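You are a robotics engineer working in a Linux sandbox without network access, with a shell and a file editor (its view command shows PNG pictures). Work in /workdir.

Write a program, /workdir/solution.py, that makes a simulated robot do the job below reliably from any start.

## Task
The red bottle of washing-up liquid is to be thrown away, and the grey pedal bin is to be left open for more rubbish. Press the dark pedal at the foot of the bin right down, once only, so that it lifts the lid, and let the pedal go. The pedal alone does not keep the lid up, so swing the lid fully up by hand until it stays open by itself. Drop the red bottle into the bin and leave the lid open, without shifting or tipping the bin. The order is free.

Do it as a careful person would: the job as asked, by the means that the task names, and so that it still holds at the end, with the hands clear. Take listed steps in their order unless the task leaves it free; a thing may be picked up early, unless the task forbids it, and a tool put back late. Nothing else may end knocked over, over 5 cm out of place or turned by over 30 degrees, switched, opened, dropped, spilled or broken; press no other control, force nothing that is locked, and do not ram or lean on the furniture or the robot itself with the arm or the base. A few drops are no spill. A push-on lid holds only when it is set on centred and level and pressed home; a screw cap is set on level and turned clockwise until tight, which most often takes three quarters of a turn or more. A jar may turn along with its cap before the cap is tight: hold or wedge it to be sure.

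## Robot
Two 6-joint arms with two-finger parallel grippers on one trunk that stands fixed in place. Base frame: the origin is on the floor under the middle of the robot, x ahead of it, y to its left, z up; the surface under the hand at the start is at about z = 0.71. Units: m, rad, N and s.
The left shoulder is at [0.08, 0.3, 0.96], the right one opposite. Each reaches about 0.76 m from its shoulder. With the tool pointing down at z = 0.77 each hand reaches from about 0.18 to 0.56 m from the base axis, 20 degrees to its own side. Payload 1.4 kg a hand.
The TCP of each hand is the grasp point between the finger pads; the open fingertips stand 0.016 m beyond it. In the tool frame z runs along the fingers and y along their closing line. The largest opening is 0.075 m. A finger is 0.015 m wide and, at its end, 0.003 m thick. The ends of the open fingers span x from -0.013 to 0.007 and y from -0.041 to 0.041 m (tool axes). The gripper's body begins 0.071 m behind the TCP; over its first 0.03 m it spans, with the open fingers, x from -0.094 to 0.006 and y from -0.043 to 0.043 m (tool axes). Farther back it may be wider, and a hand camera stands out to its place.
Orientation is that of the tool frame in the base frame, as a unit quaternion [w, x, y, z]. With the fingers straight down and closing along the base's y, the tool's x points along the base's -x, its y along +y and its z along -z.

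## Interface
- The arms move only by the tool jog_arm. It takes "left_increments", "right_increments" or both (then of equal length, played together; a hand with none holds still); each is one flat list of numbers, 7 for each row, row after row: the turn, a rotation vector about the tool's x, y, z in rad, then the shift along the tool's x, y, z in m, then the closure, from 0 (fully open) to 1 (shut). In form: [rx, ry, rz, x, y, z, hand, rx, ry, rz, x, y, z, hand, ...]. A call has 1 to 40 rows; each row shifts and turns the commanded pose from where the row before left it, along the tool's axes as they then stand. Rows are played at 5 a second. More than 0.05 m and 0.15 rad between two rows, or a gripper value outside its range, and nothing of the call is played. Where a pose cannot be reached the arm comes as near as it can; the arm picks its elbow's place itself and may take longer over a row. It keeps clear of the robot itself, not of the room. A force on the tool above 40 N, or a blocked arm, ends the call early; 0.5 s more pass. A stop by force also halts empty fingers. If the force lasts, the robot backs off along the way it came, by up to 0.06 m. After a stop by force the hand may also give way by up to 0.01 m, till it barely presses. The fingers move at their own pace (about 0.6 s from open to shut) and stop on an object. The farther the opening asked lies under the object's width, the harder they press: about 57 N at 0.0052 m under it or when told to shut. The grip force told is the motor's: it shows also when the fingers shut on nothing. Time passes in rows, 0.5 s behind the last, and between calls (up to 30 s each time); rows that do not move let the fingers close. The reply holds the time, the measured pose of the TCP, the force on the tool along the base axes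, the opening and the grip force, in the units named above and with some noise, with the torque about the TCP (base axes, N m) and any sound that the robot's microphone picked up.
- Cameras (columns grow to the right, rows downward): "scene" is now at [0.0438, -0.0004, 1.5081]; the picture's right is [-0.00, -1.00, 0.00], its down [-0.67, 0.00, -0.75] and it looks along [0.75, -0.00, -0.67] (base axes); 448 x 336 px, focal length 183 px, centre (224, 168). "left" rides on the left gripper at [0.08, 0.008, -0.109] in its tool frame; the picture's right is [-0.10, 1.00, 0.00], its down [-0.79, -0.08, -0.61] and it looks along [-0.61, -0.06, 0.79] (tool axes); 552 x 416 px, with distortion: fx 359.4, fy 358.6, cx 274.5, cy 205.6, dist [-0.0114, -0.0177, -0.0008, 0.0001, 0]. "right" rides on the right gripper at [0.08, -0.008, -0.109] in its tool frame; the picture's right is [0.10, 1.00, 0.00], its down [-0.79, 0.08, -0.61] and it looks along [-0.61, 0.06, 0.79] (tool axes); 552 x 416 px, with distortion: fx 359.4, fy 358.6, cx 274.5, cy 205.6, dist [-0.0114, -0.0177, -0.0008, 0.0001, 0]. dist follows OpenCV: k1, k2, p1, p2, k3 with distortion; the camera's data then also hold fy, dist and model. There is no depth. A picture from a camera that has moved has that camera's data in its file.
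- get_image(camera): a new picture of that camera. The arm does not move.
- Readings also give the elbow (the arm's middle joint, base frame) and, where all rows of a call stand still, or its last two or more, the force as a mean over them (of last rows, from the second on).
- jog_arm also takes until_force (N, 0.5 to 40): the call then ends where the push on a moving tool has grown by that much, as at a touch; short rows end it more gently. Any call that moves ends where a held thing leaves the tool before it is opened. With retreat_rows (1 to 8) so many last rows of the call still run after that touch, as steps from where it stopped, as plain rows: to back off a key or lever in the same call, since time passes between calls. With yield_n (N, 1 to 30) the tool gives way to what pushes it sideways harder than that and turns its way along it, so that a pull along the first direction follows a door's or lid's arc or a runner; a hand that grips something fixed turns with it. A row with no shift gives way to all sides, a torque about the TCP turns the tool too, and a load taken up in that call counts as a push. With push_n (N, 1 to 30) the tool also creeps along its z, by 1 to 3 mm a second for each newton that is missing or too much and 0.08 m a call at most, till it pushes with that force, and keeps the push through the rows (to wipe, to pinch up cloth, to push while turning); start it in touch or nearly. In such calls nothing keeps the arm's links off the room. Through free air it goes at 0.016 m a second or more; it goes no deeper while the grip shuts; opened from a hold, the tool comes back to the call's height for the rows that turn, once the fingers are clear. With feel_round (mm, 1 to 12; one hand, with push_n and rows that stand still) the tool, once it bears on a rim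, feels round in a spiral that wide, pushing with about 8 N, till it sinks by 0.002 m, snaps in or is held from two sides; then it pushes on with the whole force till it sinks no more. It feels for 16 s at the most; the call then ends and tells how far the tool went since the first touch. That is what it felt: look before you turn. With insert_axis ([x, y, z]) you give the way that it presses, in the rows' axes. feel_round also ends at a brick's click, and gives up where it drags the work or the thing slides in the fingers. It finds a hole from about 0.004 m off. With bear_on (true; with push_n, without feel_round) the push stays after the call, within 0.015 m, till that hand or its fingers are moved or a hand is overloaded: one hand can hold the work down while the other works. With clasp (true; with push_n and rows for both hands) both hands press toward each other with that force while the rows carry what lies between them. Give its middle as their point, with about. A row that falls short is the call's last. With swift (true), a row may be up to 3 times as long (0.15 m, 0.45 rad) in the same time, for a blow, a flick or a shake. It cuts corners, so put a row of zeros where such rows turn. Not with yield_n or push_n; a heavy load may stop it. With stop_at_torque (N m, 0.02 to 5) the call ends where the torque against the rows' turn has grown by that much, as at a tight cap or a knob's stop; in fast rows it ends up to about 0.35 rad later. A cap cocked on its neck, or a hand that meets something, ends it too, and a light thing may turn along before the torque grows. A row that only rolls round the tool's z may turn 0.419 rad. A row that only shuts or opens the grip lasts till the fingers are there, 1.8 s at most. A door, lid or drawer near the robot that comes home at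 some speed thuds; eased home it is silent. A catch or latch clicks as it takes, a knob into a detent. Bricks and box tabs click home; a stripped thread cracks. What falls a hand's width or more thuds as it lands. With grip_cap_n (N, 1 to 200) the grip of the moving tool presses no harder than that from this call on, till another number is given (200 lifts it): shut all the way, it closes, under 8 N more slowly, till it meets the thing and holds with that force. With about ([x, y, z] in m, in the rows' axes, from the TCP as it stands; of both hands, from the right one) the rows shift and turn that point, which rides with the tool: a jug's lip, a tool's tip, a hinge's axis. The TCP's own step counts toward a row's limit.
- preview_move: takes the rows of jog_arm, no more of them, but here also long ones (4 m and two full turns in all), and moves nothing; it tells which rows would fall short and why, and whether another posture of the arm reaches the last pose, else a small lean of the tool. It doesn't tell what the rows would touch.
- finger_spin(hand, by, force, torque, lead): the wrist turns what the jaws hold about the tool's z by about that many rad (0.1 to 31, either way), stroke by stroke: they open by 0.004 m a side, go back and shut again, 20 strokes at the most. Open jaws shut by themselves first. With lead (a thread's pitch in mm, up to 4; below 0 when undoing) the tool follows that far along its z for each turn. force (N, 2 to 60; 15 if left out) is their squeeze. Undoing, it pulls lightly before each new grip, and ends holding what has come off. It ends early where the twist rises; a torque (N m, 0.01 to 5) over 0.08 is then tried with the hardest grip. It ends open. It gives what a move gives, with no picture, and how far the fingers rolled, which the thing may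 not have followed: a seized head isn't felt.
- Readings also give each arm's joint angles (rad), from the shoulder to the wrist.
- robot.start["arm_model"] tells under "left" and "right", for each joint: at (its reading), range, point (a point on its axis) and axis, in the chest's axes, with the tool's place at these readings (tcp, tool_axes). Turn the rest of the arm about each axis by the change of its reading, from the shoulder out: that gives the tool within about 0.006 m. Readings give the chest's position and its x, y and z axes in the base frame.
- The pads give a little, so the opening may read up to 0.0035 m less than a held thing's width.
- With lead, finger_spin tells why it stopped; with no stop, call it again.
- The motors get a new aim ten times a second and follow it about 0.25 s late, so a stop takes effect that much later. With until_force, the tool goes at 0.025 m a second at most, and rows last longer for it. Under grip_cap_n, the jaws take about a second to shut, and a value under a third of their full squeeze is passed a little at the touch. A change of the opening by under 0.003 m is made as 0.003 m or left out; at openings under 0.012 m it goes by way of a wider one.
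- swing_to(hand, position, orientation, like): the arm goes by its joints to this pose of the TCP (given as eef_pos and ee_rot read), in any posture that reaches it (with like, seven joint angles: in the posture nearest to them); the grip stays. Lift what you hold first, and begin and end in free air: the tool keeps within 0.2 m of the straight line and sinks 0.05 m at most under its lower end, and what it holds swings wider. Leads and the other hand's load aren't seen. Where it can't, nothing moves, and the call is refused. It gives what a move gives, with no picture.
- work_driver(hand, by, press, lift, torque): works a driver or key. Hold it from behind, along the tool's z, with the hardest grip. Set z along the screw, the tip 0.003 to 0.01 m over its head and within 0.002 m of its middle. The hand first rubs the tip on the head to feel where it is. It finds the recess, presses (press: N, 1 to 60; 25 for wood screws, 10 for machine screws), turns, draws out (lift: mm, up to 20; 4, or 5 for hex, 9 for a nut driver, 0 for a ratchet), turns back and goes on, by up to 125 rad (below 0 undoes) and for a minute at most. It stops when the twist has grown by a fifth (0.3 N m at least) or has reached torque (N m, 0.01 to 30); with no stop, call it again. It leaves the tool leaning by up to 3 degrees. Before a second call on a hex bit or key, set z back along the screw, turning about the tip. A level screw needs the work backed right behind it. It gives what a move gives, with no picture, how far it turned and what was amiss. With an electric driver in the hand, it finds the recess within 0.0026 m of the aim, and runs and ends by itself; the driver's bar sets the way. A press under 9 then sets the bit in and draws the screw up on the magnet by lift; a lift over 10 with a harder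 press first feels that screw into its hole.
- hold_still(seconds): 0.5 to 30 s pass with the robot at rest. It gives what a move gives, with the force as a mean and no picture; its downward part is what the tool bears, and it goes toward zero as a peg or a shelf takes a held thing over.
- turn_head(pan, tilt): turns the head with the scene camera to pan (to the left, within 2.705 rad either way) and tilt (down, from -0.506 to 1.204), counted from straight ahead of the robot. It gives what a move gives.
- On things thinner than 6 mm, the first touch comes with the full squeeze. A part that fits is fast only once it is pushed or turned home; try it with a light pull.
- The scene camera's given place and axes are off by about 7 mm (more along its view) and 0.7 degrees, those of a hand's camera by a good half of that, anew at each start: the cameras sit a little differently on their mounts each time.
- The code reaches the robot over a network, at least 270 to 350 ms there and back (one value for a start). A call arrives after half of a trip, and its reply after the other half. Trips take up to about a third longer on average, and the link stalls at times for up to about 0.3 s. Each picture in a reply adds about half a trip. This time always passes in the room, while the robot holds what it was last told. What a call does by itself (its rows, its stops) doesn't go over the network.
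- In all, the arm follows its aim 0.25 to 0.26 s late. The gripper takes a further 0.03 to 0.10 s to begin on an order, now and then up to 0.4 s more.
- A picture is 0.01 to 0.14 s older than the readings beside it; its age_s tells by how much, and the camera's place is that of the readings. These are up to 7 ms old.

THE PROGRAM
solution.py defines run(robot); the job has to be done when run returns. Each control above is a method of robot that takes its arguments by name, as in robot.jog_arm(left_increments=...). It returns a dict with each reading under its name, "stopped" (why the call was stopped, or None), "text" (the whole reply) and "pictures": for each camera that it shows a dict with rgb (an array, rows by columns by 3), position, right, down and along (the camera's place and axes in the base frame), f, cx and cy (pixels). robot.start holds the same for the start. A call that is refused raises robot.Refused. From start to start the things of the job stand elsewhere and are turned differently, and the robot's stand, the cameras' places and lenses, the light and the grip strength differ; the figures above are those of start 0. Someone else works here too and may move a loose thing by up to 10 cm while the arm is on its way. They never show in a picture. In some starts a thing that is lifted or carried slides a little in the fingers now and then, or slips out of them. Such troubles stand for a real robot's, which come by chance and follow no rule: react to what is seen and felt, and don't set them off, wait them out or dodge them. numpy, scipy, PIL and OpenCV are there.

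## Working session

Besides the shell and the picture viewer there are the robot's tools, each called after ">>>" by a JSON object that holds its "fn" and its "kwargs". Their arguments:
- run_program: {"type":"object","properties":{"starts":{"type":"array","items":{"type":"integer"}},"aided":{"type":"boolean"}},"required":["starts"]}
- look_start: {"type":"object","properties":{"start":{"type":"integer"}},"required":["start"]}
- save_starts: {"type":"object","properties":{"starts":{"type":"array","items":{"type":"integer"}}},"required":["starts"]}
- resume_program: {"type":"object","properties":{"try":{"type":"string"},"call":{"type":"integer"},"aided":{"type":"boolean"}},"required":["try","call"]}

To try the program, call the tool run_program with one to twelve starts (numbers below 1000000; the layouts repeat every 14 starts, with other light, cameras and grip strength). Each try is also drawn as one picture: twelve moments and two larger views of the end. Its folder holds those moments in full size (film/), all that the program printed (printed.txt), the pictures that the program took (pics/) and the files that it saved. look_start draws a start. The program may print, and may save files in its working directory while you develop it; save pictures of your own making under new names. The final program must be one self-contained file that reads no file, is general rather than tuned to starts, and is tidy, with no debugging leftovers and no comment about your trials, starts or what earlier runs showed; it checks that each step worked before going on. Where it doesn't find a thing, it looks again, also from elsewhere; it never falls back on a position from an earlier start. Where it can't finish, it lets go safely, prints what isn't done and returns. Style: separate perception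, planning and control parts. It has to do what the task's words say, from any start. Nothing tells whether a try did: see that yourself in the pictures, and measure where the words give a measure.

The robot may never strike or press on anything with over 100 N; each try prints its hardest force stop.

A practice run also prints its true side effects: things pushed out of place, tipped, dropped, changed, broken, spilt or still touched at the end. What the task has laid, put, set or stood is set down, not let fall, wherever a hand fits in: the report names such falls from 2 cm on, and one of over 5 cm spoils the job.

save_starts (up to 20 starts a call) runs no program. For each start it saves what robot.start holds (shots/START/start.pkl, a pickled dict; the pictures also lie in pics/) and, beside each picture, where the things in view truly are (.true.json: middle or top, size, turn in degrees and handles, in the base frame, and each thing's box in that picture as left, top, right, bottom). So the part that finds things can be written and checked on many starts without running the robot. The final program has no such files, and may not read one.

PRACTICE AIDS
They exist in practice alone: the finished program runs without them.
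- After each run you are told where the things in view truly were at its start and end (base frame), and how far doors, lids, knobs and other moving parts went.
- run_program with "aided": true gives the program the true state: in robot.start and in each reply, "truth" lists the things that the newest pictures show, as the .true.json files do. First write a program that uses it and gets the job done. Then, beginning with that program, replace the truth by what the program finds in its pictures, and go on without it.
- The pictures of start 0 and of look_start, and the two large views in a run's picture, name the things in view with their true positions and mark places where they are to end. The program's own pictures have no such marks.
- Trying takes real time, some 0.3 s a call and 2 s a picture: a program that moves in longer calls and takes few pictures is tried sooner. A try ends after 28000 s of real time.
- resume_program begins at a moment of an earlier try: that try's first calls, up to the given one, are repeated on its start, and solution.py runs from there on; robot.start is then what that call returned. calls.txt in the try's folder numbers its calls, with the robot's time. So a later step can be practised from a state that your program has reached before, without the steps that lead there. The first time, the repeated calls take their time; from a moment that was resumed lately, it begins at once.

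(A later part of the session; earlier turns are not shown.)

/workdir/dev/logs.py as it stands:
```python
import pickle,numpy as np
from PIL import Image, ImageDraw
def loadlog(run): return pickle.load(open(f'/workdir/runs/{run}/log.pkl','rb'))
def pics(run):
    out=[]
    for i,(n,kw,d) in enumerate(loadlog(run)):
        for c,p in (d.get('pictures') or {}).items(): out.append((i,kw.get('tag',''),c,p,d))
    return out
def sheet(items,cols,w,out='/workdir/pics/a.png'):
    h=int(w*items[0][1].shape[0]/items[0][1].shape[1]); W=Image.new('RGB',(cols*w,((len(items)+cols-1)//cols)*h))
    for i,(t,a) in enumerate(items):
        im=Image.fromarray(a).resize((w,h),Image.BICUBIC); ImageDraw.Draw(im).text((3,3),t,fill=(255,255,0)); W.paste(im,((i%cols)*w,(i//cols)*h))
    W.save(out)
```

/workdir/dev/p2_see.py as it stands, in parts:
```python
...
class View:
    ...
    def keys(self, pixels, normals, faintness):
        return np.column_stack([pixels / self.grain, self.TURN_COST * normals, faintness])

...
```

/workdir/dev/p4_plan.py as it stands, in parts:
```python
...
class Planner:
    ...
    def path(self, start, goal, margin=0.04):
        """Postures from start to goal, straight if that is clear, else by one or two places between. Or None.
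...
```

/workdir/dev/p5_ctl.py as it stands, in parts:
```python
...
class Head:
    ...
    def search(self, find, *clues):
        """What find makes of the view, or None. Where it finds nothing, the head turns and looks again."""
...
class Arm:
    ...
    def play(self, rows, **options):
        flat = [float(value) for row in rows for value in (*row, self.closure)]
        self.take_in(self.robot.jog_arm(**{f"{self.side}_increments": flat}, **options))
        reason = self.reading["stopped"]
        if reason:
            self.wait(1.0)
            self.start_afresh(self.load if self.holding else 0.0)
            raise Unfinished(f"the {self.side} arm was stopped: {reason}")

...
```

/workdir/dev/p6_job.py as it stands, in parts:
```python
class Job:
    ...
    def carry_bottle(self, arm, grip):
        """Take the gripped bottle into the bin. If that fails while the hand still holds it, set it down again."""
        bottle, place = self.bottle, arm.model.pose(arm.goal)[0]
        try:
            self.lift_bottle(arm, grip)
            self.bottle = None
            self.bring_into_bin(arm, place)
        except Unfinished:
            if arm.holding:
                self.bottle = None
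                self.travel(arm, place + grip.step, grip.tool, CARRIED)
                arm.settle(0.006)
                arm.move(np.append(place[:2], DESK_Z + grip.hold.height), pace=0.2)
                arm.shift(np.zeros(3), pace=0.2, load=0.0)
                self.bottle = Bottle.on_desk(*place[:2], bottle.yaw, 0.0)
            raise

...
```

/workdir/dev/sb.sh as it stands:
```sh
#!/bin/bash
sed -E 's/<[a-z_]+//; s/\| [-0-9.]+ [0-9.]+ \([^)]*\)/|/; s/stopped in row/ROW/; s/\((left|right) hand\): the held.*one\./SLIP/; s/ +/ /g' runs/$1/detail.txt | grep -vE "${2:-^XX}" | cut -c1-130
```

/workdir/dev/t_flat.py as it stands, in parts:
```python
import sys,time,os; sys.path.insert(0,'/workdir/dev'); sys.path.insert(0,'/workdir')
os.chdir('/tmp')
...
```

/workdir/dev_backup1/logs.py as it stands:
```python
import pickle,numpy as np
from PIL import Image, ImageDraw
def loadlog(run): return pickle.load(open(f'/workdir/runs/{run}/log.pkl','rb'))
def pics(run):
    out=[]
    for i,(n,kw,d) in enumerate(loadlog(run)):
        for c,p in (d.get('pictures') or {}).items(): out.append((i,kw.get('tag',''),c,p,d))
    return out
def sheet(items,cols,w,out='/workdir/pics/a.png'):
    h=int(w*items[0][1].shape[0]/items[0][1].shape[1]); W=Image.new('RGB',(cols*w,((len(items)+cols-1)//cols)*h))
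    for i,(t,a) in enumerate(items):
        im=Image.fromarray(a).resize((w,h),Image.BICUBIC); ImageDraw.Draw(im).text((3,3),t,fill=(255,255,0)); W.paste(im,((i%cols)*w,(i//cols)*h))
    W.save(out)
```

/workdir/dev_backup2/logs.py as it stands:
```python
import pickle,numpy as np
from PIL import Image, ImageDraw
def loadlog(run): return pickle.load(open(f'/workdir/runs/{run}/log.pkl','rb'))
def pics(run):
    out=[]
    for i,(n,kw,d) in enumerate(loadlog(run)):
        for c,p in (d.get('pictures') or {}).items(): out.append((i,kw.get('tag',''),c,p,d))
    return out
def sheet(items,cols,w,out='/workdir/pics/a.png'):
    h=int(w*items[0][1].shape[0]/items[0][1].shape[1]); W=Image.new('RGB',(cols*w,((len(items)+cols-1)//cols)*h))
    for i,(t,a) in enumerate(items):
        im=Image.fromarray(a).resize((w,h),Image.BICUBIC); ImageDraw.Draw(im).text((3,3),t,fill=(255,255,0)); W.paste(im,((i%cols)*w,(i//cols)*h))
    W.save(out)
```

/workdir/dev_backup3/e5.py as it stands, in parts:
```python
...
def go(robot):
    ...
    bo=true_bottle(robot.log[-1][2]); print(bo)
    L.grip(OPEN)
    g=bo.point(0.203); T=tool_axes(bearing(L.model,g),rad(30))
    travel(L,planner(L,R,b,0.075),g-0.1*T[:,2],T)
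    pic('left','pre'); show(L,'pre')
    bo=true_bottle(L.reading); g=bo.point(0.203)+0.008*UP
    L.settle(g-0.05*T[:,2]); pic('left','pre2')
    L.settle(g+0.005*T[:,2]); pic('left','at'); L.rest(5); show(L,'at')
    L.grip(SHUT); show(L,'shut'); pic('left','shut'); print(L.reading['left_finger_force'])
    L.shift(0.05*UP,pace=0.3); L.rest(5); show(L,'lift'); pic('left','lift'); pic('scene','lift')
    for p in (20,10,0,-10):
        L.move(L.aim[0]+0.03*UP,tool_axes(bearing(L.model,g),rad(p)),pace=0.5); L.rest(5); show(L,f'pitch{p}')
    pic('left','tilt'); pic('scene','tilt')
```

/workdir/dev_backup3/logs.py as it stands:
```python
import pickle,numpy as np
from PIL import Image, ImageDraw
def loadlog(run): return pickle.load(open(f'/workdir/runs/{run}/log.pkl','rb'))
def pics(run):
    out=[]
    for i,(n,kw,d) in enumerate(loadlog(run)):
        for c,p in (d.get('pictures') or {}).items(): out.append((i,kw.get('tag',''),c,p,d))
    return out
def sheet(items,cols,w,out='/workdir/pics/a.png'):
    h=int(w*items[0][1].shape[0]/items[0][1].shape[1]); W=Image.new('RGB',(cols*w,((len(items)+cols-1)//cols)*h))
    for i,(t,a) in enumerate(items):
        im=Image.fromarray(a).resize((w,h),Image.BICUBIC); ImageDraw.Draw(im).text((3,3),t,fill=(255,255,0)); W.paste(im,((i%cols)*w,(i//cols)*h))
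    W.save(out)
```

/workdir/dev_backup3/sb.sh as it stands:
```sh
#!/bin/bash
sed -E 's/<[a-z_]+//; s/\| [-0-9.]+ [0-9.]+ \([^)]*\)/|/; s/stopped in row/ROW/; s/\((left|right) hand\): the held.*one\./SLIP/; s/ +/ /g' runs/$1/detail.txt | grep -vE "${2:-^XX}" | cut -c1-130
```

>>> {"fn": "run_program", "kwargs": {"starts": [57,60,65,68,70,71,74,75], "aided": true}}

```text
start 57: the program ran to its end; ended at 365 s after 162 calls; force stops 0; side effects: none; picture: runs/018_start57/film.png
truly, at the start (base frame, m): pedal middle [0.4, -0.1, 0.749], turned to -0.0 degrees (shut 0.0, open 6.0); pedal bin lid middle [0.549, -0.1, 1.073], turned to -0.0 degrees (shut 0.0, open 94.0); washing-up liquid middle [0.461, 0.228, 0.822], turned -97.0 degrees; pedal bin middle [0.55, -0.1, 0.882], turned -90.0 degrees; black tin lid middle [0.558, -0.385, 0.727], turned -90.0 degrees; black polish tin middle [0.558, -0.385, 0.719], turned -90.0 degrees; nail brush middle [0.56, -0.495, 0.727], turned -102.0 degrees; right desk drawer middle [0.411, -0.49, 0.615], slid to 0.0 (shut 0.0, open 0.26); sticker middle [0.712, -0.23, 0.71], turned -80.0 degrees; sponge middle [0.558, -0.615, 0.726]; left desk drawer middle [0.411, 0.01, 0.615], slid to 0.0 (shut 0.0, open 0.26); right trainer middle [0.762, 0.139, 0.758], turned -29.0 degrees; yellow toothbrush middle [0.757, -0.114, 0.718], turned 20.0 degrees
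truly, at the end (base frame, m): pedal middle [0.4, -0.1, 0.749], turned to -0.0 degrees (shut 0.0, open 6.0); pedal bin lid middle [0.698, -0.1, 1.184], turned to 94.0 degrees (shut 0.0, open 94.0); washing-up liquid middle [0.494, -0.075, 0.847], turned -121.0 degrees; pedal bin middle [0.55, -0.1, 0.882], turned -90.0 degrees; black tin lid middle [0.558, -0.385, 0.727], turned -90.0 degrees; black polish tin middle [0.558, -0.385, 0.719], turned -90.0 degrees; nail brush middle [0.56, -0.495, 0.727], turned -102.0 degrees; right desk drawer middle [0.411, -0.49, 0.615], slid to 0.0 (shut 0.0, open 0.26)
truly, parts that move: pedal turns from 0 (shut) to 6 (open) degrees: -0 at the start, -0 to 6.5 on the way, -0 at the end; pedal bin lid turns from 0 (shut) to 94 (open) degrees: -0 at the start, -0 to 94 on the way, 94 at the end; right desk drawer slides from 0 (shut) to 260 (open) mm: 0 at the start, 0 to 0 on the way, 0 at the end; left desk drawer slides from 0 (shut) to 260 (open) mm: 0 at the start, 0 to 0 on the way, 0 at the end
topple 10
lies ([0.582, 0.233, 0.735], -82.0, 90)
Trouble with the bottle: it is not where it was seen.
Trouble with the bottle: it is not where it was seen.
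Trouble with the bottle: it is not where it was seen.
Trouble with the bottle: it is not where it was seen.
The bottle is in the bin and the lid stands open.

start 60: the program ran to its end; ended at 446 s after 205 calls; force stops 0; side effects: none; picture: runs/018_start60/film.png
truly, at the start (base frame, m): pedal middle [0.4, -0.1, 0.749], turned to -0.0 degrees (shut 0.0, open 6.0); pedal bin lid middle [0.549, -0.1, 1.073], turned to -0.0 degrees (shut 0.0, open 94.0); washing-up liquid middle [0.466, 0.152, 0.822], turned -112.0 degrees; pedal bin middle [0.55, -0.1, 0.882], turned -90.0 degrees; black tin lid middle [0.558, -0.385, 0.727], turned -90.0 degrees; black polish tin middle [0.558, -0.385, 0.719], turned -90.0 degrees; nail brush middle [0.56, -0.495, 0.727], turned -102.0 degrees; right desk drawer middle [0.411, -0.49, 0.615], slid to 0.0 (shut 0.0, open 0.26); sticker middle [0.712, -0.23, 0.71], turned -80.0 degrees; sponge middle [0.558, -0.615, 0.726]; left desk drawer middle [0.411, 0.01, 0.615], slid to 0.0 (shut 0.0, open 0.26); right trainer middle [0.762, 0.139, 0.758], turned -29.0 degrees; yellow toothbrush middle [0.757, -0.114, 0.718], turned 20.0 degrees
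truly, at the end (base frame, m): pedal middle [0.396, -0.097, 0.749], turned to -0.0 degrees (shut 0.0, open 6.0); pedal bin lid middle [0.694, -0.099, 1.184], turned to 94.0 degrees (shut 0.0, open 94.0); washing-up liquid middle [0.546, -0.101, 0.759], turned -131.0 degrees; pedal bin middle [0.546, -0.098, 0.882], turned -90.0 degrees; black tin lid middle [0.558, -0.385, 0.727], turned -90.0 degrees; black polish tin middle [0.558, -0.385, 0.719], turned -90.0 degrees; nail brush middle [0.56, -0.495, 0.727], turned -102.0 degrees; right desk drawer middle [0.411, -0.49, 0.615], slid to 0.0 (shut 0.0, open 0.26)
truly, parts that move: pedal turns from 0 (shut) to 6 (open) degrees: -0 at the start, -0 to 6.5 on the way, -0 at the end; pedal bin lid turns from 0 (shut) to 94 (open) degrees: -0 at the start, -0 to 94 on the way, 94 at the end; right desk drawer slides from 0 (shut) to 260 (open) mm: 0 at the start, 0 to 0 on the way, 0 at the end; left desk drawer slides from 0 (shut) to 260 (open) mm: 0 at the start, 0 to 0 on the way, 0 at the end
topple 182
lies ([0.345, 0.198, 0.735], -111.0, 90)
Trouble with the bottle: it is not where it was seen.
Trouble with the bottle: the left arm was stopped: stopped in row 12 (left hand): the held thing left the tool; the commanded pose is now the measured one.
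Trouble with the bottle: the fingers did not shut on it where they should.
Trouble with the bottle: the left arm was stopped: stopped in row 16 (left hand): the held thing left the tool; the commanded pose is now the measured one.
The bottle is in the bin and the lid stands open.

start 65: the program ran to its end; ended at 199 s after 94 calls; force stops 0; side effects: none; picture: runs/018_start65/film.png
truly, at the start (base frame, m): pedal middle [0.4, -0.1, 0.749], turned to -0.0 degrees (shut 0.0, open 6.0); pedal bin lid middle [0.549, -0.1, 1.073], turned to -0.0 degrees (shut 0.0, open 94.0); washing-up liquid middle [0.436, 0.21, 0.822], turned 50.0 degrees; pedal bin middle [0.55, -0.1, 0.882], turned -90.0 degrees; black tin lid middle [0.558, -0.385, 0.727], turned -90.0 degrees; black polish tin middle [0.558, -0.385, 0.719], turned -90.0 degrees; nail brush middle [0.56, -0.495, 0.727], turned -102.0 degrees; right desk drawer middle [0.411, -0.49, 0.615], slid to 0.0 (shut 0.0, open 0.26); sticker middle [0.712, -0.23, 0.71], turned -80.0 degrees; sponge middle [0.558, -0.615, 0.726]; left desk drawer middle [0.411, 0.01, 0.615], slid to 0.0 (shut 0.0, open 0.26); right trainer middle [0.762, 0.139, 0.758], turned -29.0 degrees
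truly, at the end (base frame, m): pedal middle [0.4, -0.1, 0.749], turned to -0.0 degrees (shut 0.0, open 6.0); pedal bin lid middle [0.698, -0.1, 1.184], turned to 94.0 degrees (shut 0.0, open 94.0); washing-up liquid middle [0.599, -0.136, 0.845], turned 56.0 degrees; pedal bin middle [0.55, -0.1, 0.882], turned -90.0 degrees; black tin lid middle [0.558, -0.385, 0.727], turned -90.0 degrees; black polish tin middle [0.558, -0.385, 0.719], turned -90.0 degrees; nail brush middle [0.56, -0.495, 0.727], turned -102.0 degrees; right desk drawer middle [0.411, -0.49, 0.615], slid to 0.0 (shut 0.0, open 0.26)
truly, parts that move: pedal turns from 0 (shut) to 6 (open) degrees: -0 at the start, -0 to 6.5 on the way, -0 at the end; pedal bin lid turns from 0 (shut) to 94 (open) degrees: -0 at the start, -0 to 94 on the way, 94 at the end; right desk drawer slides from 0 (shut) to 260 (open) mm: 0 at the start, 0 to 0 on the way, 0 at the end; left desk drawer slides from 0 (shut) to 260 (open) mm: 0 at the start, 0 to 0 on the way, 0 at the end
topple 358
lies ([0.436, 0.21, 0.823], 50.0, 0)
The bottle is in the bin and the lid stands open.

start 68: the program ran to its end; ended at 498 s after 224 calls; force stops 0; side effects: none; picture: runs/018_start68/film.png
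truly, at the start (base frame, m): pedal middle [0.4, -0.1, 0.749], turned to -0.0 degrees (shut 0.0, open 6.0); pedal bin lid middle [0.549, -0.1, 1.073], turned to -0.0 degrees (shut 0.0, open 94.0); washing-up liquid middle [0.51, 0.231, 0.822], turned -159.0 degrees; pedal bin middle [0.55, -0.1, 0.882], turned -90.0 degrees; black tin lid middle [0.558, -0.385, 0.727], turned -90.0 degrees; black polish tin middle [0.558, -0.385, 0.719], turned -90.0 degrees; nail brush middle [0.56, -0.495, 0.727], turned -102.0 degrees; right desk drawer middle [0.411, -0.49, 0.615], slid to 0.0 (shut 0.0, open 0.26); sticker middle [0.712, -0.23, 0.71], turned -80.0 degrees; sponge middle [0.558, -0.615, 0.726]; left desk drawer middle [0.411, 0.01, 0.615], slid to 0.0 (shut 0.0, open 0.26); right trainer middle [0.762, 0.139, 0.758], turned -29.0 degrees; yellow toothbrush middle [0.757, -0.114, 0.718], turned 20.0 degrees
truly, at the end (base frame, m): pedal middle [0.4, -0.1, 0.749], turned to -0.0 degrees (shut 0.0, open 6.0); pedal bin lid middle [0.698, -0.1, 1.184], turned to 94.0 degrees (shut 0.0, open 94.0); washing-up liquid middle [0.505, -0.075, 0.847], turned -125.0 degrees; pedal bin middle [0.55, -0.1, 0.882], turned -90.0 degrees; black tin lid middle [0.558, -0.385, 0.727], turned -90.0 degrees; black polish tin middle [0.558, -0.385, 0.719], turned -90.0 degrees; nail brush middle [0.56, -0.495, 0.727], turned -102.0 degrees; right desk drawer middle [0.411, -0.49, 0.615], slid to 0.0 (shut 0.0, open 0.26)
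truly, parts that move: pedal turns from 0 (shut) to 6 (open) degrees: -0 at the start, -0 to 6.5 on the way, -0 at the end; pedal bin lid turns from 0 (shut) to 94 (open) degrees: -0 at the start, -0 to 94 on the way, 94 at the end; right desk drawer slides from 0 (shut) to 260 (open) mm: 0 at the start, 0 to 0 on the way, 0 at the end; left desk drawer slides from 0 (shut) to 260 (open) mm: 0 at the start, 0 to 0 on the way, 0 at the end
topple 311
lies ([0.574, 0.119, 0.735], -132.0, 90)
Trouble with the bottle: the left arm was stopped: stopped in row 12 (left hand): the held thing left the tool; the commanded pose is now the measured one.
Trouble with the bottle: the fingers did not shut on it where they should.
Trouble with the bottle: the left arm was stopped: stopped in row 10 (left hand): the held thing left the tool; the commanded pose is now the measured one.
Trouble with the bottle: the left arm was stopped: stopped in row 1 (left hand): the held thing left the tool; the commanded pose is now the measured one.
The bottle is in the bin and the lid stands open.

start 70: the program ran to its end; ended at 248 s after 110 calls; force stops 0; side effects: none; picture: runs/018_start70/film.png
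truly, at the start (base frame, m): pedal middle [0.4, -0.1, 0.749], turned to -0.0 degrees (shut 0.0, open 6.0); pedal bin lid middle [0.549, -0.1, 1.073], turned to -0.0 degrees (shut 0.0, open 94.0); washing-up liquid middle [0.522, 0.168, 0.822], turned 20.0 degrees; pedal bin middle [0.55, -0.1, 0.882], turned -90.0 degrees; black tin lid middle [0.558, -0.385, 0.727], turned -90.0 degrees; black polish tin middle [0.558, -0.385, 0.719], turned -90.0 degrees; nail brush middle [0.56, -0.495, 0.727], turned -102.0 degrees; right desk drawer middle [0.411, -0.49, 0.615], slid to 0.0 (shut 0.0, open 0.26); sticker middle [0.712, -0.23, 0.71], turned -80.0 degrees; sponge middle [0.558, -0.615, 0.726]; left desk drawer middle [0.411, 0.01, 0.615], slid to 0.0 (shut 0.0, open 0.26); right trainer middle [0.762, 0.139, 0.758], turned -29.0 degrees; yellow toothbrush middle [0.757, -0.114, 0.718], turned 20.0 degrees
truly, at the end (base frame, m): pedal middle [0.4, -0.1, 0.749], turned to -0.0 degrees (shut 0.0, open 6.0); pedal bin lid middle [0.698, -0.1, 1.184], turned to 94.0 degrees (shut 0.0, open 94.0); washing-up liquid middle [0.523, -0.085, 0.847], turned 58.0 degrees; pedal bin middle [0.55, -0.1, 0.882], turned -90.0 degrees; black tin lid middle [0.558, -0.385, 0.727], turned -90.0 degrees; black polish tin middle [0.558, -0.385, 0.719], turned -90.0 degrees; nail brush middle [0.56, -0.495, 0.727], turned -102.0 degrees; right desk drawer middle [0.411, -0.49, 0.615], slid to 0.0 (shut 0.0, open 0.26)
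truly, parts that move: pedal turns from 0 (shut) to 6 (open) degrees: -0 at the start, -0 to 6.5 on the way, -0 at the end; pedal bin lid turns from 0 (shut) to 94 (open) degrees: -0 at the start, -0 to 94 on the way, 94 at the end; right desk drawer slides from 0 (shut) to 260 (open) mm: 0 at the start, 0 to 0 on the way, 0 at the end; left desk drawer slides from 0 (shut) to 260 (open) mm: 0 at the start, 0 to 0 on the way, 0 at the end
topple 311
lies ([0.595, 0.089, 0.735], 50.0, 90)
The bottle is in the bin and the lid stands open.

start 71: the program ran to its end; ended at 192 s after 90 calls; force stops 0; side effects: none; picture: runs/018_start71/film.png
truly, at the start (base frame, m): pedal middle [0.4, -0.1, 0.749], turned to -0.0 degrees (shut 0.0, open 6.0); pedal bin lid middle [0.549, -0.1, 1.073], turned to -0.0 degrees (shut 0.0, open 94.0); washing-up liquid middle [0.461, 0.228, 0.822], turned -97.0 degrees; pedal bin middle [0.55, -0.1, 0.882], turned -90.0 degrees; black tin lid middle [0.558, -0.385, 0.727], turned -90.0 degrees; black polish tin middle [0.558, -0.385, 0.719], turned -90.0 degrees; nail brush middle [0.56, -0.495, 0.727], turned -102.0 degrees; right desk drawer middle [0.411, -0.49, 0.615], slid to 0.0 (shut 0.0, open 0.26); sticker middle [0.712, -0.23, 0.71], turned -80.0 degrees; sponge middle [0.558, -0.615, 0.726]; left desk drawer middle [0.411, 0.01, 0.615], slid to 0.0 (shut 0.0, open 0.26); right trainer middle [0.762, 0.139, 0.758], turned -29.0 degrees; yellow toothbrush middle [0.757, -0.114, 0.718], turned 20.0 degrees
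truly, at the end (base frame, m): pedal middle [0.4, -0.1, 0.749], turned to -0.0 degrees (shut 0.0, open 6.0); pedal bin lid middle [0.698, -0.1, 1.184], turned to 94.0 degrees (shut 0.0, open 94.0); washing-up liquid middle [0.585, -0.14, 0.841], turned -130.0 degrees; pedal bin middle [0.55, -0.1, 0.882], turned -90.0 degrees; black tin lid middle [0.558, -0.385, 0.727], turned -90.0 degrees; black polish tin middle [0.558, -0.385, 0.719], turned -90.0 degrees; nail brush middle [0.56, -0.495, 0.727], turned -102.0 degrees; right desk drawer middle [0.411, -0.49, 0.615], slid to 0.0 (shut 0.0, open 0.26)
truly, parts that move: pedal turns from 0 (shut) to 6 (open) degrees: -0 at the start, -0 to 6.5 on the way, -0 at the end; pedal bin lid turns from 0 (shut) to 94 (open) degrees: -0 at the start, -0 to 94 on the way, 94 at the end; right desk drawer slides from 0 (shut) to 260 (open) mm: 0 at the start, 0 to 0 on the way, 0 at the end; left desk drawer slides from 0 (shut) to 260 (open) mm: 0 at the start, 0 to 0 on the way, 0 at the end
topple 23
lies ([0.462, 0.228, 0.823], -98.0, 0)
The bottle is in the bin and the lid stands open.

start 74: the program ran to its end; ended at 257 s after 113 calls; force stops 0; side effects: none; picture: runs/018_start74/film.png
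truly, at the start (base frame, m): pedal middle [0.4, -0.1, 0.749], turned to -0.0 degrees (shut 0.0, open 6.0); pedal bin lid middle [0.549, -0.1, 1.073], turned to -0.0 degrees (shut 0.0, open 94.0); washing-up liquid middle [0.466, 0.152, 0.822], turned -112.0 degrees; pedal bin middle [0.55, -0.1, 0.882], turned -90.0 degrees; black tin lid middle [0.558, -0.385, 0.727], turned -90.0 degrees; black polish tin middle [0.558, -0.385, 0.719], turned -90.0 degrees; nail brush middle [0.56, -0.495, 0.727], turned -102.0 degrees; right desk drawer middle [0.411, -0.49, 0.615], slid to 0.0 (shut 0.0, open 0.26); sticker middle [0.712, -0.23, 0.71], turned -80.0 degrees; sponge middle [0.558, -0.615, 0.726]; left desk drawer middle [0.411, 0.01, 0.615], slid to 0.0 (shut 0.0, open 0.26); right trainer middle [0.762, 0.139, 0.758], turned -29.0 degrees; yellow toothbrush middle [0.757, -0.114, 0.718], turned 20.0 degrees
truly, at the end (base frame, m): pedal middle [0.4, -0.1, 0.749], turned to -0.0 degrees (shut 0.0, open 6.0); pedal bin lid middle [0.698, -0.1, 1.184], turned to 94.0 degrees (shut 0.0, open 94.0); washing-up liquid middle [0.511, -0.08, 0.847], turned -125.0 degrees; pedal bin middle [0.55, -0.1, 0.882], turned -90.0 degrees; black tin lid middle [0.558, -0.385, 0.727], turned -90.0 degrees; black polish tin middle [0.558, -0.385, 0.719], turned -90.0 degrees; nail brush middle [0.56, -0.495, 0.727], turned -102.0 degrees; right desk drawer middle [0.411, -0.49, 0.615], slid to 0.0 (shut 0.0, open 0.26)
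truly, parts that move: pedal turns from 0 (shut) to 6 (open) degrees: -0 at the start, -0 to 6.5 on the way, -0 at the end; pedal bin lid turns from 0 (shut) to 94 (open) degrees: -0 at the start, -0 to 94 on the way, 94 at the end; right desk drawer slides from 0 (shut) to 260 (open) mm: 0 at the start, 0 to 0 on the way, 0 at the end; left desk drawer slides from 0 (shut) to 260 (open) mm: 0 at the start, 0 to 0 on the way, 0 at the end
topple 327
lies ([0.579, 0.1, 0.735], -114.0, 90)
The bottle is in the bin and the lid stands open.

start 75: the program ran to its end; ended at 222 s after 97 calls; force stops 0; side effects: none; picture: runs/018_start75/film.png
truly, at the start (base frame, m): pedal middle [0.4, -0.1, 0.749], turned to -0.0 degrees (shut 0.0, open 6.0); pedal bin lid middle [0.549, -0.1, 1.073], turned to -0.0 degrees (shut 0.0, open 94.0); washing-up liquid middle [0.516, 0.098, 0.822], turned 163.0 degrees; pedal bin middle [0.55, -0.1, 0.882], turned -90.0 degrees; black tin lid middle [0.558, -0.385, 0.727], turned -90.0 degrees; black polish tin middle [0.558, -0.385, 0.719], turned -90.0 degrees; nail brush middle [0.56, -0.495, 0.727], turned -102.0 degrees; right desk drawer middle [0.411, -0.49, 0.615], slid to 0.0 (shut 0.0, open 0.26); sticker middle [0.712, -0.23, 0.71], turned -80.0 degrees; sponge middle [0.558, -0.615, 0.726]; left desk drawer middle [0.411, 0.01, 0.615], slid to 0.0 (shut 0.0, open 0.26); right trainer middle [0.762, 0.139, 0.758], turned -29.0 degrees; yellow toothbrush middle [0.757, -0.114, 0.718], turned 20.0 degrees
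truly, at the end (base frame, m): pedal middle [0.4, -0.1, 0.749], turned to -0.0 degrees (shut 0.0, open 6.0); pedal bin lid middle [0.698, -0.1, 1.184], turned to 94.0 degrees (shut 0.0, open 94.0); washing-up liquid middle [0.498, -0.099, 0.846], turned 46.0 degrees; pedal bin middle [0.55, -0.1, 0.882], turned -90.0 degrees; black tin lid middle [0.558, -0.385, 0.727], turned -90.0 degrees; black polish tin middle [0.558, -0.385, 0.719], turned -90.0 degrees; nail brush middle [0.56, -0.495, 0.727], turned -102.0 degrees; right desk drawer middle [0.411, -0.49, 0.615], slid to 0.0 (shut 0.0, open 0.26)
truly, parts that move: pedal turns from 0 (shut) to 6 (open) degrees: -0 at the start, -0 to 6.5 on the way, -0 at the end; pedal bin lid turns from 0 (shut) to 94 (open) degrees: -0 at the start, -0 to 94 on the way, 94 at the end; right desk drawer slides from 0 (shut) to 260 (open) mm: 0 at the start, 0 to 0 on the way, 0 at the end; left desk drawer slides from 0 (shut) to 260 (open) mm: 0 at the start, 0 to 0 on the way, 0 at the end
topple 100
lies ([0.55, 0.229, 0.735], 166.0, 90)
The bottle is in the bin and the lid stands open.
```

```bash
cd /workdir && F='s/ off [-0-9,]+//; s/_bottle//; s/bring_into_bin/bring/'; echo 57; dev/sb.sh 018_start57 | grep -E ' cap | bottle |travel' | sed -E "$F" | awk '$1>62 && $1<125' | grep -vE 'travel l [0-9.]+ 2[67]' | cut -c1-125; for s in 60 68; do echo $s; dev/sb.sh 018_start$s | grep -E 'lift|bring|SLIP|throw_away|w (2|3|4|5|6)[0-9] ' | sed -E "$F" | cut -c1-120; done
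```

```text
57
 64 bottle [ 0.657 0.248 0.735 8.314 90.191] 28 [0.68 0.4 0.58 0.84] [-0. -0. -9.1 0.1 0.3 -0. ]
66 travel l 138.0 502,228,837 miss 3,-2,-3 L0.0 F -7,1,0 w 75 | ('582,233,735', 90) 
 67 cap [ 0.674 0.251 0.735 8.435 91.229] 117 [0.3 0.5 0.8 0.77] [ -4.3 -23.9 2.4 5.6 -1.7 1. ]
 69 cap [ 0.666 0.246 0.735 8.837 90.588] 113 [0.64 0.54 0.83 0.72] [ -6.5 -23.3 -3.1 4.6 -1.7 1. ]
 71 cap [ 0.665 0.242 0.735 9.029 90.321] 113 [0.32 0.57 0.81 0.66] [ -9.1 -21.4 -2.9 3.3 -2. 1.2]
 78 bottle [ 0.601 0.239 0.735 6.221 89.942] 29 [0.28 0.47 0.6 0.86] [-0. -0. -9.1 0.1 0.3 -0. ]
 80 bottle [ 0.6 0.24 0.735 6.766 90.223] 33 [0.76 0.57 0.6 0.85] [-0. -0. -9.1 0.1 0.3 -0. ]
82 travel l 175.5 544,234,823 miss 9,0,1 L0.0 F -6,2,1 w 75 | ('473,181,735', 90) 
 83 cap [ 0.575 0.202 0.735 7.577 89.22 ] 54 [0.91 0.72 0.84 0. ] [ -1.6 -10.2 7.5 4.6 -1.7 3.4]
 87 bottle [ 0.549 0.189 0.735 4.678 90.006] 36 [0.62 0.56 0.67 0.85] [-0. -0. -9.1 0.1 0.3 -0. ]
 89 bottle [ 0.549 0.189 0.735 4.684 89.963] 36 [0.63 0.6 0.66 0.85] [-0. -0. -9.1 0.1 0.3 -0. ]
91 travel l 196.6 512,185,828 miss -2,1,0 L0.0 F -2,1,1 w 75 | ('473,180,735', 90) 
 92 cap [ 0.555 0.183 0.735 6.018 90.049] 68 [0.95 0.65 0.83 0. ] [-11.2 -19. -4.8 2.6 -2.3 1.4]
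 94 cap [ 0.554 0.181 0.735 5.857 90.04 ] 72 [0.95 0.61 0.82 0. ] [-12.3 -16.9 -5.7 1.9 -2.2 1.2]
 96 cap [ 0.552 0.19 0.735 5.14 90.173] 88 [0.87 0.53 0.84 0. ] [-13.1 -17.1 -8.6 4.2 -2.8 1. ]
 98 cap [ 0.551 0.186 0.735 5.091 90.08 ] 95 [0.91 0.44 0.79 0. ] [-13.7 -16.5 -8.7 3.1 -3.4 1. ]
 102 bottle [ 0.549 0.188 0.735 4.593 90.077] 37 [0.67 0.57 0.68 0.85] [-0. -0. -9.1 0.1 0.3 -0. ]
 104 bottle [ 0.549 0.189 0.735 4.622 90.054] 37 [0.68 0.59 0.67 0.84] [-0. -0. -9.1 0.1 0.3 -0. ]
106 travel l 230.6 506,187,824 miss 3,-2,3 L0.0 F -6,2,1 w 75 | ('473,180,735', 90) 
 107 cap [ 0.551 0.187 0.735 5.462 89.94 ] 70 [0.95 0.67 0.82 0. ] [-13.9 -16.9 -5.5 3.2 -2.2 0.8]
 109 cap [ 0.551 0.185 0.735 5.352 90.147] 72 [0.91 0.56 0.82 0. ] [-14.4 -15.8 -7.3 2.3 -2.5 0.7]
 111 cap [ 0.55 0.191 0.735 4.669 90.168] 86 [0.83 0.55 0.84 0. ] [-14.7 -16.5 -8.6 4.5 -2.8 0.4]
 113 cap [ 0.549 0.187 0.735 4.938 90.118] 97 [0.95 0.41 0.79 0. ] [-14.5 -16.3 -9.2 3.2 -3.2 0.5]
 117 bottle [ 0.549 0.189 0.735 4.631 89.975] 37 [0.69 0.57 0.67 0.84] [-0. -0. -9.1 0.1 0.3 -0. ]
 119 bottle [ 0.55 0.189 0.735 4.59 90.011] 36 [0.62 0.6 0.67 0.85] [-0. -0. -9.1 0.1 0.3 -0. ]
121 travel l 264.4 507,187,828 miss 3,-2,-1 L0.0 F -6,1,0 w 75 | ('473,180,735', 90) 
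 122 cap [ 0.551 0.188 0.735 4.946 89.883] 68 [0.94 0.65 0.83 0. ] [-15.3 -16.6 -4.9 3.4 -2.3 0.5]
 124 cap [ 0.551 0.185 0.735 5.051 90.071] 71 [0.93 0.53 0.83 0. ] [-15.4 -15.5 -7.5 2.3 -2.5 0.4]
60
78 throw_away l 166.2 394,192,742 miss 24,12,-7 L0.0 F -8,-1,24 w 74 | ('353,201,735', 90) 
104 grip l 220.3 254,195,734 miss 2,0,1 L0.0 F 0,-2,3 w 34 | ('367,157,735', 92) 
105 lift l 221.5 254,195,735 miss 3,0,0 L-3.1 F 2,-1,1 w 34 | ('368,157,735', 91) 
106 lift l 225.1 242,201,783 miss -39,21,202 L-6.2 F 0,0,0 w 0 ROW 12 (left hand): the held thing left the too
107 lift l 227.0 242,201,783 miss -39,21,202 L-6.2 F 0,0,0 w 0 | ('362,158,735', 90) 
127 throw_away l 267.6 414,169,740 miss 21,15,-5 L0.0 F -8,-3,17 w 74 | ('371,164,735', 90) 
148 grip l 310.4 300,198,730 miss -25,17,5 L0.0 F 2,1,25 w 58 | ('385,168,735', 90) 
165 grip l 347.9 294,206,735 miss -1,-1,0 L0.0 F -1,0,3 w 38 | ('386,169,735', 90) 
166 lift l 349.2 294,205,735 miss 0,0,0 L-3.1 F -2,1,0 w 38 | ('386,169,735', 90) 
167 lift l 353.7 275,213,814 miss -36,17,171 L-6.2 F 1,-1,0 w 0 ROW 16 (left hand): the held thing left the too
168 lift l 355.5 275,213,814 miss -36,17,171 L-6.2 F 0,1,0 w 0 | ('372,173,735', 90) 
185 grip l 391.3 267,202,734 miss 1,-1,1 L0.0 F -1,0,2 w 37 | ('372,173,735', 90) 
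186 lift l 392.6 266,202,734 miss 2,-1,1 L-3.1 F 0,0,0 w 37 | ('372,173,735', 90) 
187 lift l 398.8 234,217,854 miss -21,9,131 L-6.2 F 0,-1,-6 w 32 | ('322,190,804', 46) 
188 lift l 404.9 206,228,979 miss 7,-2,6 L-6.2 F 0,0,-7 w 28 | ('261,210,902', 9) 
189 lift l 406.0 206,228,980 miss 7,-2,5 L-6.2 F 0,0,-7 w 28 | ('257,210,902', 7) 
190 lift l 408.3 205,229,985 miss 8,-3,0 L-6.2 F 0,0,-8 w 28 | ('250,199,908', 7) 
191 travel l 413.4 313,159,1073 miss 3,-24,239 L-6.2 F 2,-1,-4 w 28 | ('374,114,1035', 36) 
192 travel l 418.5 320,130,1301 miss -4,4,11 L-6.2 F 1,0,-7 w 28 | ('376,79,1327', 84) 
194 bring l 421.3 314,134,1312 miss 2,0,0 L-6.2 F 1,0,-6 w 28 | ('370,84,1340', 86) 
195 bring l 427.2 516,-61,1332 miss 3,-11,-20 L-6.2 F -6,6,-12 w 28 | ('568,-116,1363', 88) 
196 bring l 428.9 518,-74,1316 miss 1,1,-4 L-6.2 F -8,7,-14 w 28 | ('570,-131,1344', 86) 
197 bring l 432.2 526,-87,1172 miss 1,8,10 L-6.2 F 3,-4,-3 w 28 | ('578,-151,1180', 72) 
198 bring l 433.7 526,-85,1172 miss 1,6,10 L-6.2 F 0,-1,-6 w 28 | ('577,-149,1180', 72) 
199 bring l 435.0 525,-79,1183 miss 3,0,-1 L-6.2 F 2,-4,-5 w 28 | ('577,-142,1193', 73) 
68
79 throw_away l 174.9 505,207,734 miss -11,11,1 L0.0 F 5,-4,0 w 74 | ('544,193,735', 90) 
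96 grip l 212.8 597,128,733 miss 1,0,2 L0.0 F 2,0,1 w 30 | ('543,193,735', 90) 
97 lift l 214.2 598,129,734 miss 0,0,1 L-3.1 F 2,-1,-2 w 30 | ('543,193,735', 90) 
98 lift l 220.4 577,134,851 miss -35,13,134 L-6.2 F 3,0,-5 w 30 | ('533,182,797', 51) 
99 lift l 224.3 573,135,926 miss -32,11,58 L-6.2 F -1,2,1 w 0 ROW 12 (left hand): the held thing left the too
100 lift l 226.2 574,135,932 miss -33,11,53 L-6.2 F -2,1,1 w 0 | ('595,130,735', 90) 
139 throw_away l 308.5 563,146,758 miss -73,55,-23 L0.0 F 2,-1,0 w 0 ROW 10 (left hand): the held thing left the to
140 throw_away l 310.3 563,146,758 miss -73,55,-23 L0.0 F 2,-1,0 w 0 | ('608,134,735', 90) 
180 throw_away l 398.1 526,250,714 miss -55,2,21 L0.0 F 5,-3,4 w 74 | ('576,216,735', 90) 
197 grip l 436.1 558,181,734 miss -3,1,1 L0.0 F -3,1,1 w 29 | ('493,244,735', 90) 
198 lift l 437.6 559,181,735 miss -5,1,0 L-3.1 F -10,1,-2 w 30 | ('494,244,735', 90) 
199 lift l 443.8 543,185,852 miss -47,12,132 L-6.2 F 0,0,-5 w 29 | ('492,235,795', 53) 
200 lift l 448.5 533,186,953 miss -37,10,32 L-6.2 F 2,0,-6 w 29 | ('524,205,862', 19) 
201 lift l 449.5 532,186,952 miss -36,11,33 L-6.2 F 0,0,-6 w 30 | ('543,185,856', 3) 
202 lift l 453.4 509,198,928 miss -13,-1,57 L-6.2 F 12,-3,-3 w 30 | ('499,198,833', 8) 
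203 travel l 460.2 605,167,1240 miss -47,6,72 L-6.2 F 0,0,-7 w 30 | ('611,169,1159', 7) 
205 bring l 463.8 581,167,1282 miss -23,6,30 L-6.2 F 3,-1,-4 w 30 | ('585,170,1202', 7) 
206 bring l 465.1 580,165,1283 miss -21,8,29 L-6.2 F -2,1,-9 w 30 | ('583,167,1203', 7) 
207 bring l 466.5 579,168,1278 miss -21,5,34 L-6.2 F 6,-2,0 w 30 | ('580,169,1198', 5) 
208 bring l 467.7 578,168,1279 miss -20,5,33 L-6.2 F 5,-1,-3 w 30 | ('580,169,1198', 5) 
209 bring l 472.4 541,-58,1297 miss -29,-28,15 L-6.2 F -4,2,-7 w 30 | ('540,-71,1216', 7) 
210 bring l 474.0 525,-75,1296 miss -14,-12,16 L-6.2 F 3,-2,-2 w 30 | ('525,-84,1216', 5) 
211 bring l 475.3 526,-68,1305 miss -15,-19,7 L-6.2 F -2,1,-7 w 30 | ('528,-78,1224', 6) 
212 bring l 476.7 529,-73,1293 miss -17,-14,19 L-6.2 F -2,2,-7 w 30 | ('527,-78,1220', 5) 
213 bring l 477.8 527,-71,1301 miss -15,-15,11 L-6.2 F 3,-2,-1 w 30 | ('527,-78,1220', 5) 
214 bring l 481.2 531,-90,1163 miss -12,-3,19 L-6.2 F -4,3,-9 w 30 | ('519,-83,1079', 7) 
215 bring l 482.6 527,-86,1177 miss -8,-7,5 L-6.2 F 7,-5,-2 w 30 | ('516,-81,1092', 6) 
216 bring l 483.9 527,-85,1179 miss -7,-8,3 L-6.2 F 0,-1,-8 w 30 | ('515,-81,1094', 6) 
217 bring l 485.1 527,-85,1180 miss -8,-8,2 L-6.2 F 1,-1,-6 w 30 | ('515,-81,1095', 6) 
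218 bring l 486.4 527,-84,1181 miss -8,-9,1 L-6.2 F 3,-3,-4 w 30 | ('515,-80,1096', 5) 
```

```bash
cd /workdir && python3 - <<'EOF'
import sys; sys.path.insert(0,'dev')
from logs import *
from scipy.spatial.transform import Rotation as R
L=loadlog('018_start68')
for i in list(range(196,207))+[209,214,219,220,221,222]:
    n,kw,d=L[i]
    if n=='get_image': continue
    w,x,y,z=d['left_ee_rot']; M=R.from_quat([x,y,z,w]).as_matrix()
    print(i,kw['tag'][:12],np.round(d['left_eef_pos'],3),'z',M[:,2].round(2),'y',M[:,1].round(2),np.round(d['left_joint angles'],2),d['stopped'], [l for l in d['text'].split('\n') if 'short' in l or 'reach' in l][:1])
print([ (i,d['stopped'][:30],kw['tag']) for i,(n,kw,d) in enumerate(L) if d.get('stopped')])
print(L[0][2]['arm_model']['left']['range'])
EOF
```

```text
196 grip_bottle< [0.568 0.184 0.739] z [ 0.18 -0.22 -0.96] y [ 0.64  0.76 -0.05] [ 0.21  1.19  0.    0.92  0.8   1.4  -0.47] None []
197 grip_bottle< [0.568 0.183 0.739] z [ 0.18 -0.22 -0.96] y [ 0.64  0.76 -0.05] [ 0.21  1.19  0.    0.92  0.81  1.4  -0.47] None []
198 lift_bottle< [0.57  0.183 0.74 ] z [ 0.18 -0.22 -0.96] y [ 0.64  0.76 -0.05] [ 0.21  1.2   0.    0.9   0.82  1.4  -0.47] None []
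199 lift_bottle< [0.554 0.187 0.857] z [ 0.17 -0.21 -0.96] y [ 0.65  0.76 -0.06] [ 0.21  1.    0.    0.83  1.11  1.4  -0.47] None []
200 lift_bottle< [0.544 0.188 0.958] z [ 0.2  -0.22 -0.95] y [ 0.65  0.76 -0.04] [ 0.21  1.06  0.    0.3   1.54  1.39 -0.47] None ['left hand out of reach, approached as far as the arm can: row 19 (row 19: joint 4 at its end (1 is at the shoulder); short by 0.008 m and 0.0 rad)']
201 lift_bottle< [0.543 0.188 0.956] z [ 0.19 -0.22 -0.96] y [ 0.65  0.76 -0.05] [ 0.21  1.06  0.    0.3   1.55  1.39 -0.47] None []
202 lift_bottle< [0.518 0.204 0.932] z [ 0.16 -0.08 -0.98] y [ 0.21  0.98 -0.05] [ 0.19  0.87  0.    0.76  1.34  1.52 -0.01] None []
203 travel<bring [0.606 0.175 1.248] z [ 0.95 -0.28 -0.13] y [ 0.28  0.96 -0.03] [0.2  0.31 0.   1.04 0.34 1.48 0.02] None []
205 bring_into_b [0.581 0.176 1.29 ] z [ 0.95 -0.3  -0.04] y [ 0.29  0.96 -0.03] [0.2  0.22 0.   1.06 0.32 1.47 0.02] None []
206 bring_into_b [0.58  0.174 1.291] z [ 0.95 -0.31 -0.03] y [ 0.31  0.95 -0.02] [0.2  0.22 0.   1.06 0.32 1.46 0.02] None []
209 bring_into_b [ 0.544 -0.05   1.305] z [ 0.75 -0.66 -0.  ] y [ 0.66  0.75 -0.08] [0.58 0.68 0.   0.32 0.58 1.42 0.08] None ['left hand out of reach, approached as far as the arm can: row 19 (row 19: the arm is stretched; short by 0.008 m and 0.017 rad)']
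214 bring_into_b [ 0.536 -0.083  1.172] z [ 0.72 -0.66 -0.22] y [ 0.67  0.74 -0.04] [0.65 0.5  0.   1.   0.29 1.48 0.02] None []
219 let_go<throw [ 0.527 -0.074  1.262] z [ 0.74 -0.67  0.  ] y [ 0.67  0.74 -0.02] [0.65 0.42 0.   0.96 0.18 1.48 0.02] None []
220 let_go<throw [ 0.527 -0.074  1.262] z [ 0.74 -0.67  0.  ] y [ 0.67  0.74 -0.02] [0.65 0.42 0.   0.96 0.18 1.48 0.02] None []
222 travel<withd [0.28  0.338 0.982] z [ 0.11 -0.06 -0.99] y [-0.02  1.   -0.06] [-0.2  -0.11  0.    1.91  1.25  1.49 -0.17] None []
[(99, 'stopped in row 12 (left hand):', 'lift_bottle<carry_bottle'), (139, 'stopped in row 10 (left hand):', 'throw_away<do'), (159, 'stopped in row 1 (left hand): ', 'grip_bottle<throw_away')]
[[-2.58309, 3.01942], [-1.53589, 2.05949], [0.0, 0.0], [0.03491, 3.05433], [-1.53589, 1.53589], [0.03491, 3.10669], [-2.05949, 2.05949]]
```

```bash
cd /workdir && cat > dev/t_aim.py <<'EOF'
import sys; sys.path.insert(0,'/workdir/dev')
from logs import *
from scipy.spatial.transform import Rotation as R
import re
L=loadlog(sys.argv[1]); lo,hi=map(int,sys.argv[2:4]); side='left'
def pose(d):
    w,x,y,z=d[side+'_ee_rot']; return np.array(d[side+'_eef_pos']),R.from_quat([x,y,z,w]).as_matrix()
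p,M=pose(L[0][2])
for i,(n,kw,d) in enumerate(L):
    if n=='jog_arm' and side+'_increments' in kw:
        for r in np.reshape(kw[side+'_increments'],(-1,7)):
            p=p+M@r[3:6]; M=M@R.from_rotvec(r[:3]).as_matrix()
        q,N=pose(d)
        if lo<=i<=hi: print(i,kw['tag'][:12],'cmd',(1000*p).round(),'cmd-meas',(1000*(p-q)).round(),np.degrees(R.from_matrix(M@N.T).as_rotvec()).round(1),d['left_finger_force'],[l[l.find('row'):][:150] for l in d['text'].split('\n') if 'short' in l or 'reach' in l])
        if d['stopped']: p,M=q,N
EOF
python3 dev/t_aim.py 018_start68 190 224
```

```text
190 grip_bottle< cmd [540. 205. 834.] cmd-meas [-1.  4. 36.] [1.3 3.1 0.4] 0.2 []
192 grip_bottle< cmd [548. 199. 804.] cmd-meas [-3.  7. 34.] [2.  3.5 0.6] 0.0 []
194 grip_bottle< cmd [560. 192. 772.] cmd-meas [-3.  8. 34.] [2.1 3.2 0.6] 0.2 []
196 grip_bottle< cmd [562. 193. 773.] cmd-meas [-7.  9. 34.] [2.  3.7 0.3] 0.0 []
197 grip_bottle< cmd [562. 193. 773.] cmd-meas [-6.  9. 34.] [2.  3.7 0.3] 55.4 []
198 lift_bottle< cmd [574. 189. 785.] cmd-meas [ 4.  7. 46.] [1.3 1.3 0.2] 55.2 []
199 lift_bottle< cmd [565. 188. 920.] cmd-meas [11.  1. 63.] [ 0.7 -0.4  0.5] 54.9 []
200 lift_bottle< cmd [ 550.  188. 1055.] cmd-meas [ 6. -0. 97.] [1.1 0.3 0.6] 55.3 ['row 19 (row 19: joint 4 at its end (1 is at the shoulder); short by 0.008 m and 0.0 rad)']
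201 lift_bottle< cmd [ 550.  188. 1055.] cmd-meas [ 7. -0. 98.] [ 1.1 -0.   0.5] 21.3 []
202 lift_bottle< cmd [ 524.  205. 1032.] cmd-meas [  6.   1. 100.] [0.9 0.3 0.9] 20.6 []
203 travel<bring cmd [ 617.  166. 1401.] cmd-meas [ 11.  -9. 153.] [ -1.2 -10.6  -0. ] 21.6 []
205 bring_into_b cmd [ 590.  166. 1436.] cmd-meas [  8.  -9. 146.] [-0.8 -9.3 -0.3] 20.5 []
206 bring_into_b cmd [ 590.  166. 1432.] cmd-meas [ 10.  -7. 141.] [-0.6 -8.2  0.1] 21.1 []
207 bring_into_b cmd [ 590.  169. 1429.] cmd-meas [ 11.  -8. 142.] [-0.6 -8.5  0.2] 20.4 []
208 bring_into_b cmd [ 590.  168. 1431.] cmd-meas [ 11.  -9. 144.] [-0.7 -8.8  0.2] 20.6 []
209 bring_into_b cmd [ 561.  -68. 1432.] cmd-meas [ 16. -18. 128.] [-4.4 -5.2 -1. ] 20.6 ['row 19 (row 19: the arm is stretched; short by 0.008 m and 0.017 rad)']
210 bring_into_b cmd [ 536.  -88. 1450.] cmd-meas [  7. -21. 146.] [-5.  -7.2 -1.1] 21.0 ['row 4 (row 4: the arm is stretched; short by 0.01 m and 0.017 rad)']
211 bring_into_b cmd [ 536.  -81. 1461.] cmd-meas [  7. -21. 148.] [-4.9 -7.1 -1.3] 20.4 []
212 bring_into_b cmd [ 541.  -88. 1445.] cmd-meas [  9. -23. 144.] [-4.5 -6.6 -1.5] 20.9 []
213 bring_into_b cmd [ 543.  -91. 1440.] cmd-meas [ 13. -28. 131.] [-3.5 -5.5 -1.8] 20.3 ['row 1 (row 1: the arm is stretched; short by 0.003 m and 0.017 rad)']
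214 bring_into_b cmd [ 550. -112. 1312.] cmd-meas [ 14. -29. 141.] [-4.1 -5.6 -1.8] 20.2 []
215 bring_into_b cmd [ 545. -105. 1332.] cmd-meas [ 13. -26. 147.] [-4.7 -6.2 -1.8] 20.8 []
216 bring_into_b cmd [ 543. -104. 1337.] cmd-meas [ 12. -26. 149.] [-4.9 -6.6 -1.7] 20.9 []
217 bring_into_b cmd [ 543. -104. 1337.] cmd-meas [ 12. -26. 148.] [-4.9 -6.5 -1.6] 20.7 []
218 bring_into_b cmd [ 544. -103. 1336.] cmd-meas [ 12. -26. 148.] [-4.9 -6.6 -1.9] 20.7 []
219 let_go<throw cmd [ 544. -103. 1336.] cmd-meas [ 17. -30.  75.] [ 2.3  2.6 -1.8] 0.0 []
222 travel<withd cmd [ 295.  327. 1087.] cmd-meas [ 15. -10. 104.] [ 2.7  3.2 -1.8] 0.0 []
```

```bash
cd /workdir && cat > dev/t_short.py <<'EOF'
import sys,glob,re; sys.path.insert(0,'/workdir/dev')
from logs import *
for run in sorted(sum((glob.glob(f'/workdir/runs/{a}_*') for a in sys.argv[1:]),[])):
    run=run.split('/')[-1]; L=loadlog(run); out=[]
    for i,(n,kw,d) in enumerate(L):
        for l in d.get('text','').split('\n'):
            if 'out of reach' in l or 'short' in l:
                m=re.search(r'can: (.*?) \(row \d+: (.*?)[;(].*short by (\S+) m and (\S+)',l)
                out.append(f"{i} {kw['tag'][:11]} {m.group(1)[:14]} {m.group(2)[:14]} {m.group(3)}" if m else f'{i} {l[:120]}')
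    if out: print(run,'|'.join(out)[:330])
print(L[5][2].keys() if L[5][0]=='jog_arm' else L[1][2].keys())
EOF
python3 dev/t_short.py 010 013 018
```

```text
013_start48 67 lift_bottle row 5 the arm is str 0.004|72 carry_into_ row 16 the arm is str 0.008
018_start68 97 lift_bottle row 3 the arm is str 0.007|99 lift_bottle row 12 the arm can't  0.006|114 grip_bottle row 5 the arm can't  0.005|115 grip_bottle row 1 the arm can't  0.004|122 back_off<th row 6 the arm can't  0.008|129 grip_bottle row 9 the arm can't  0.006|133 grip_bottle row 7 the arm can't  0.01|134 grip_bottle row 7 the arm c
018_start71 79 bring_into_ row 24 the arm is str 0.007|80 bring_into_ row 2 the arm is str 0.008
dict_keys(['stopped', 'text', 't', 'left_eef_pos', 'left_ee_rot', 'left_ft_force', 'left_ft_torque', 'left_width', 'left_finger_force', 'left_joint angles', 'left_elbow', 'right_eef_pos', 'right_ee_rot', 'right_ft_force', 'right_ft_torque', 'right_width', 'right_finger_force', 'right_joint angles', 'right_elbow', "left joints allow a turn about the tool's z of", 'chest position', 'chest axes', 'head pan, tilt', 'truth', 'pictures'])
```

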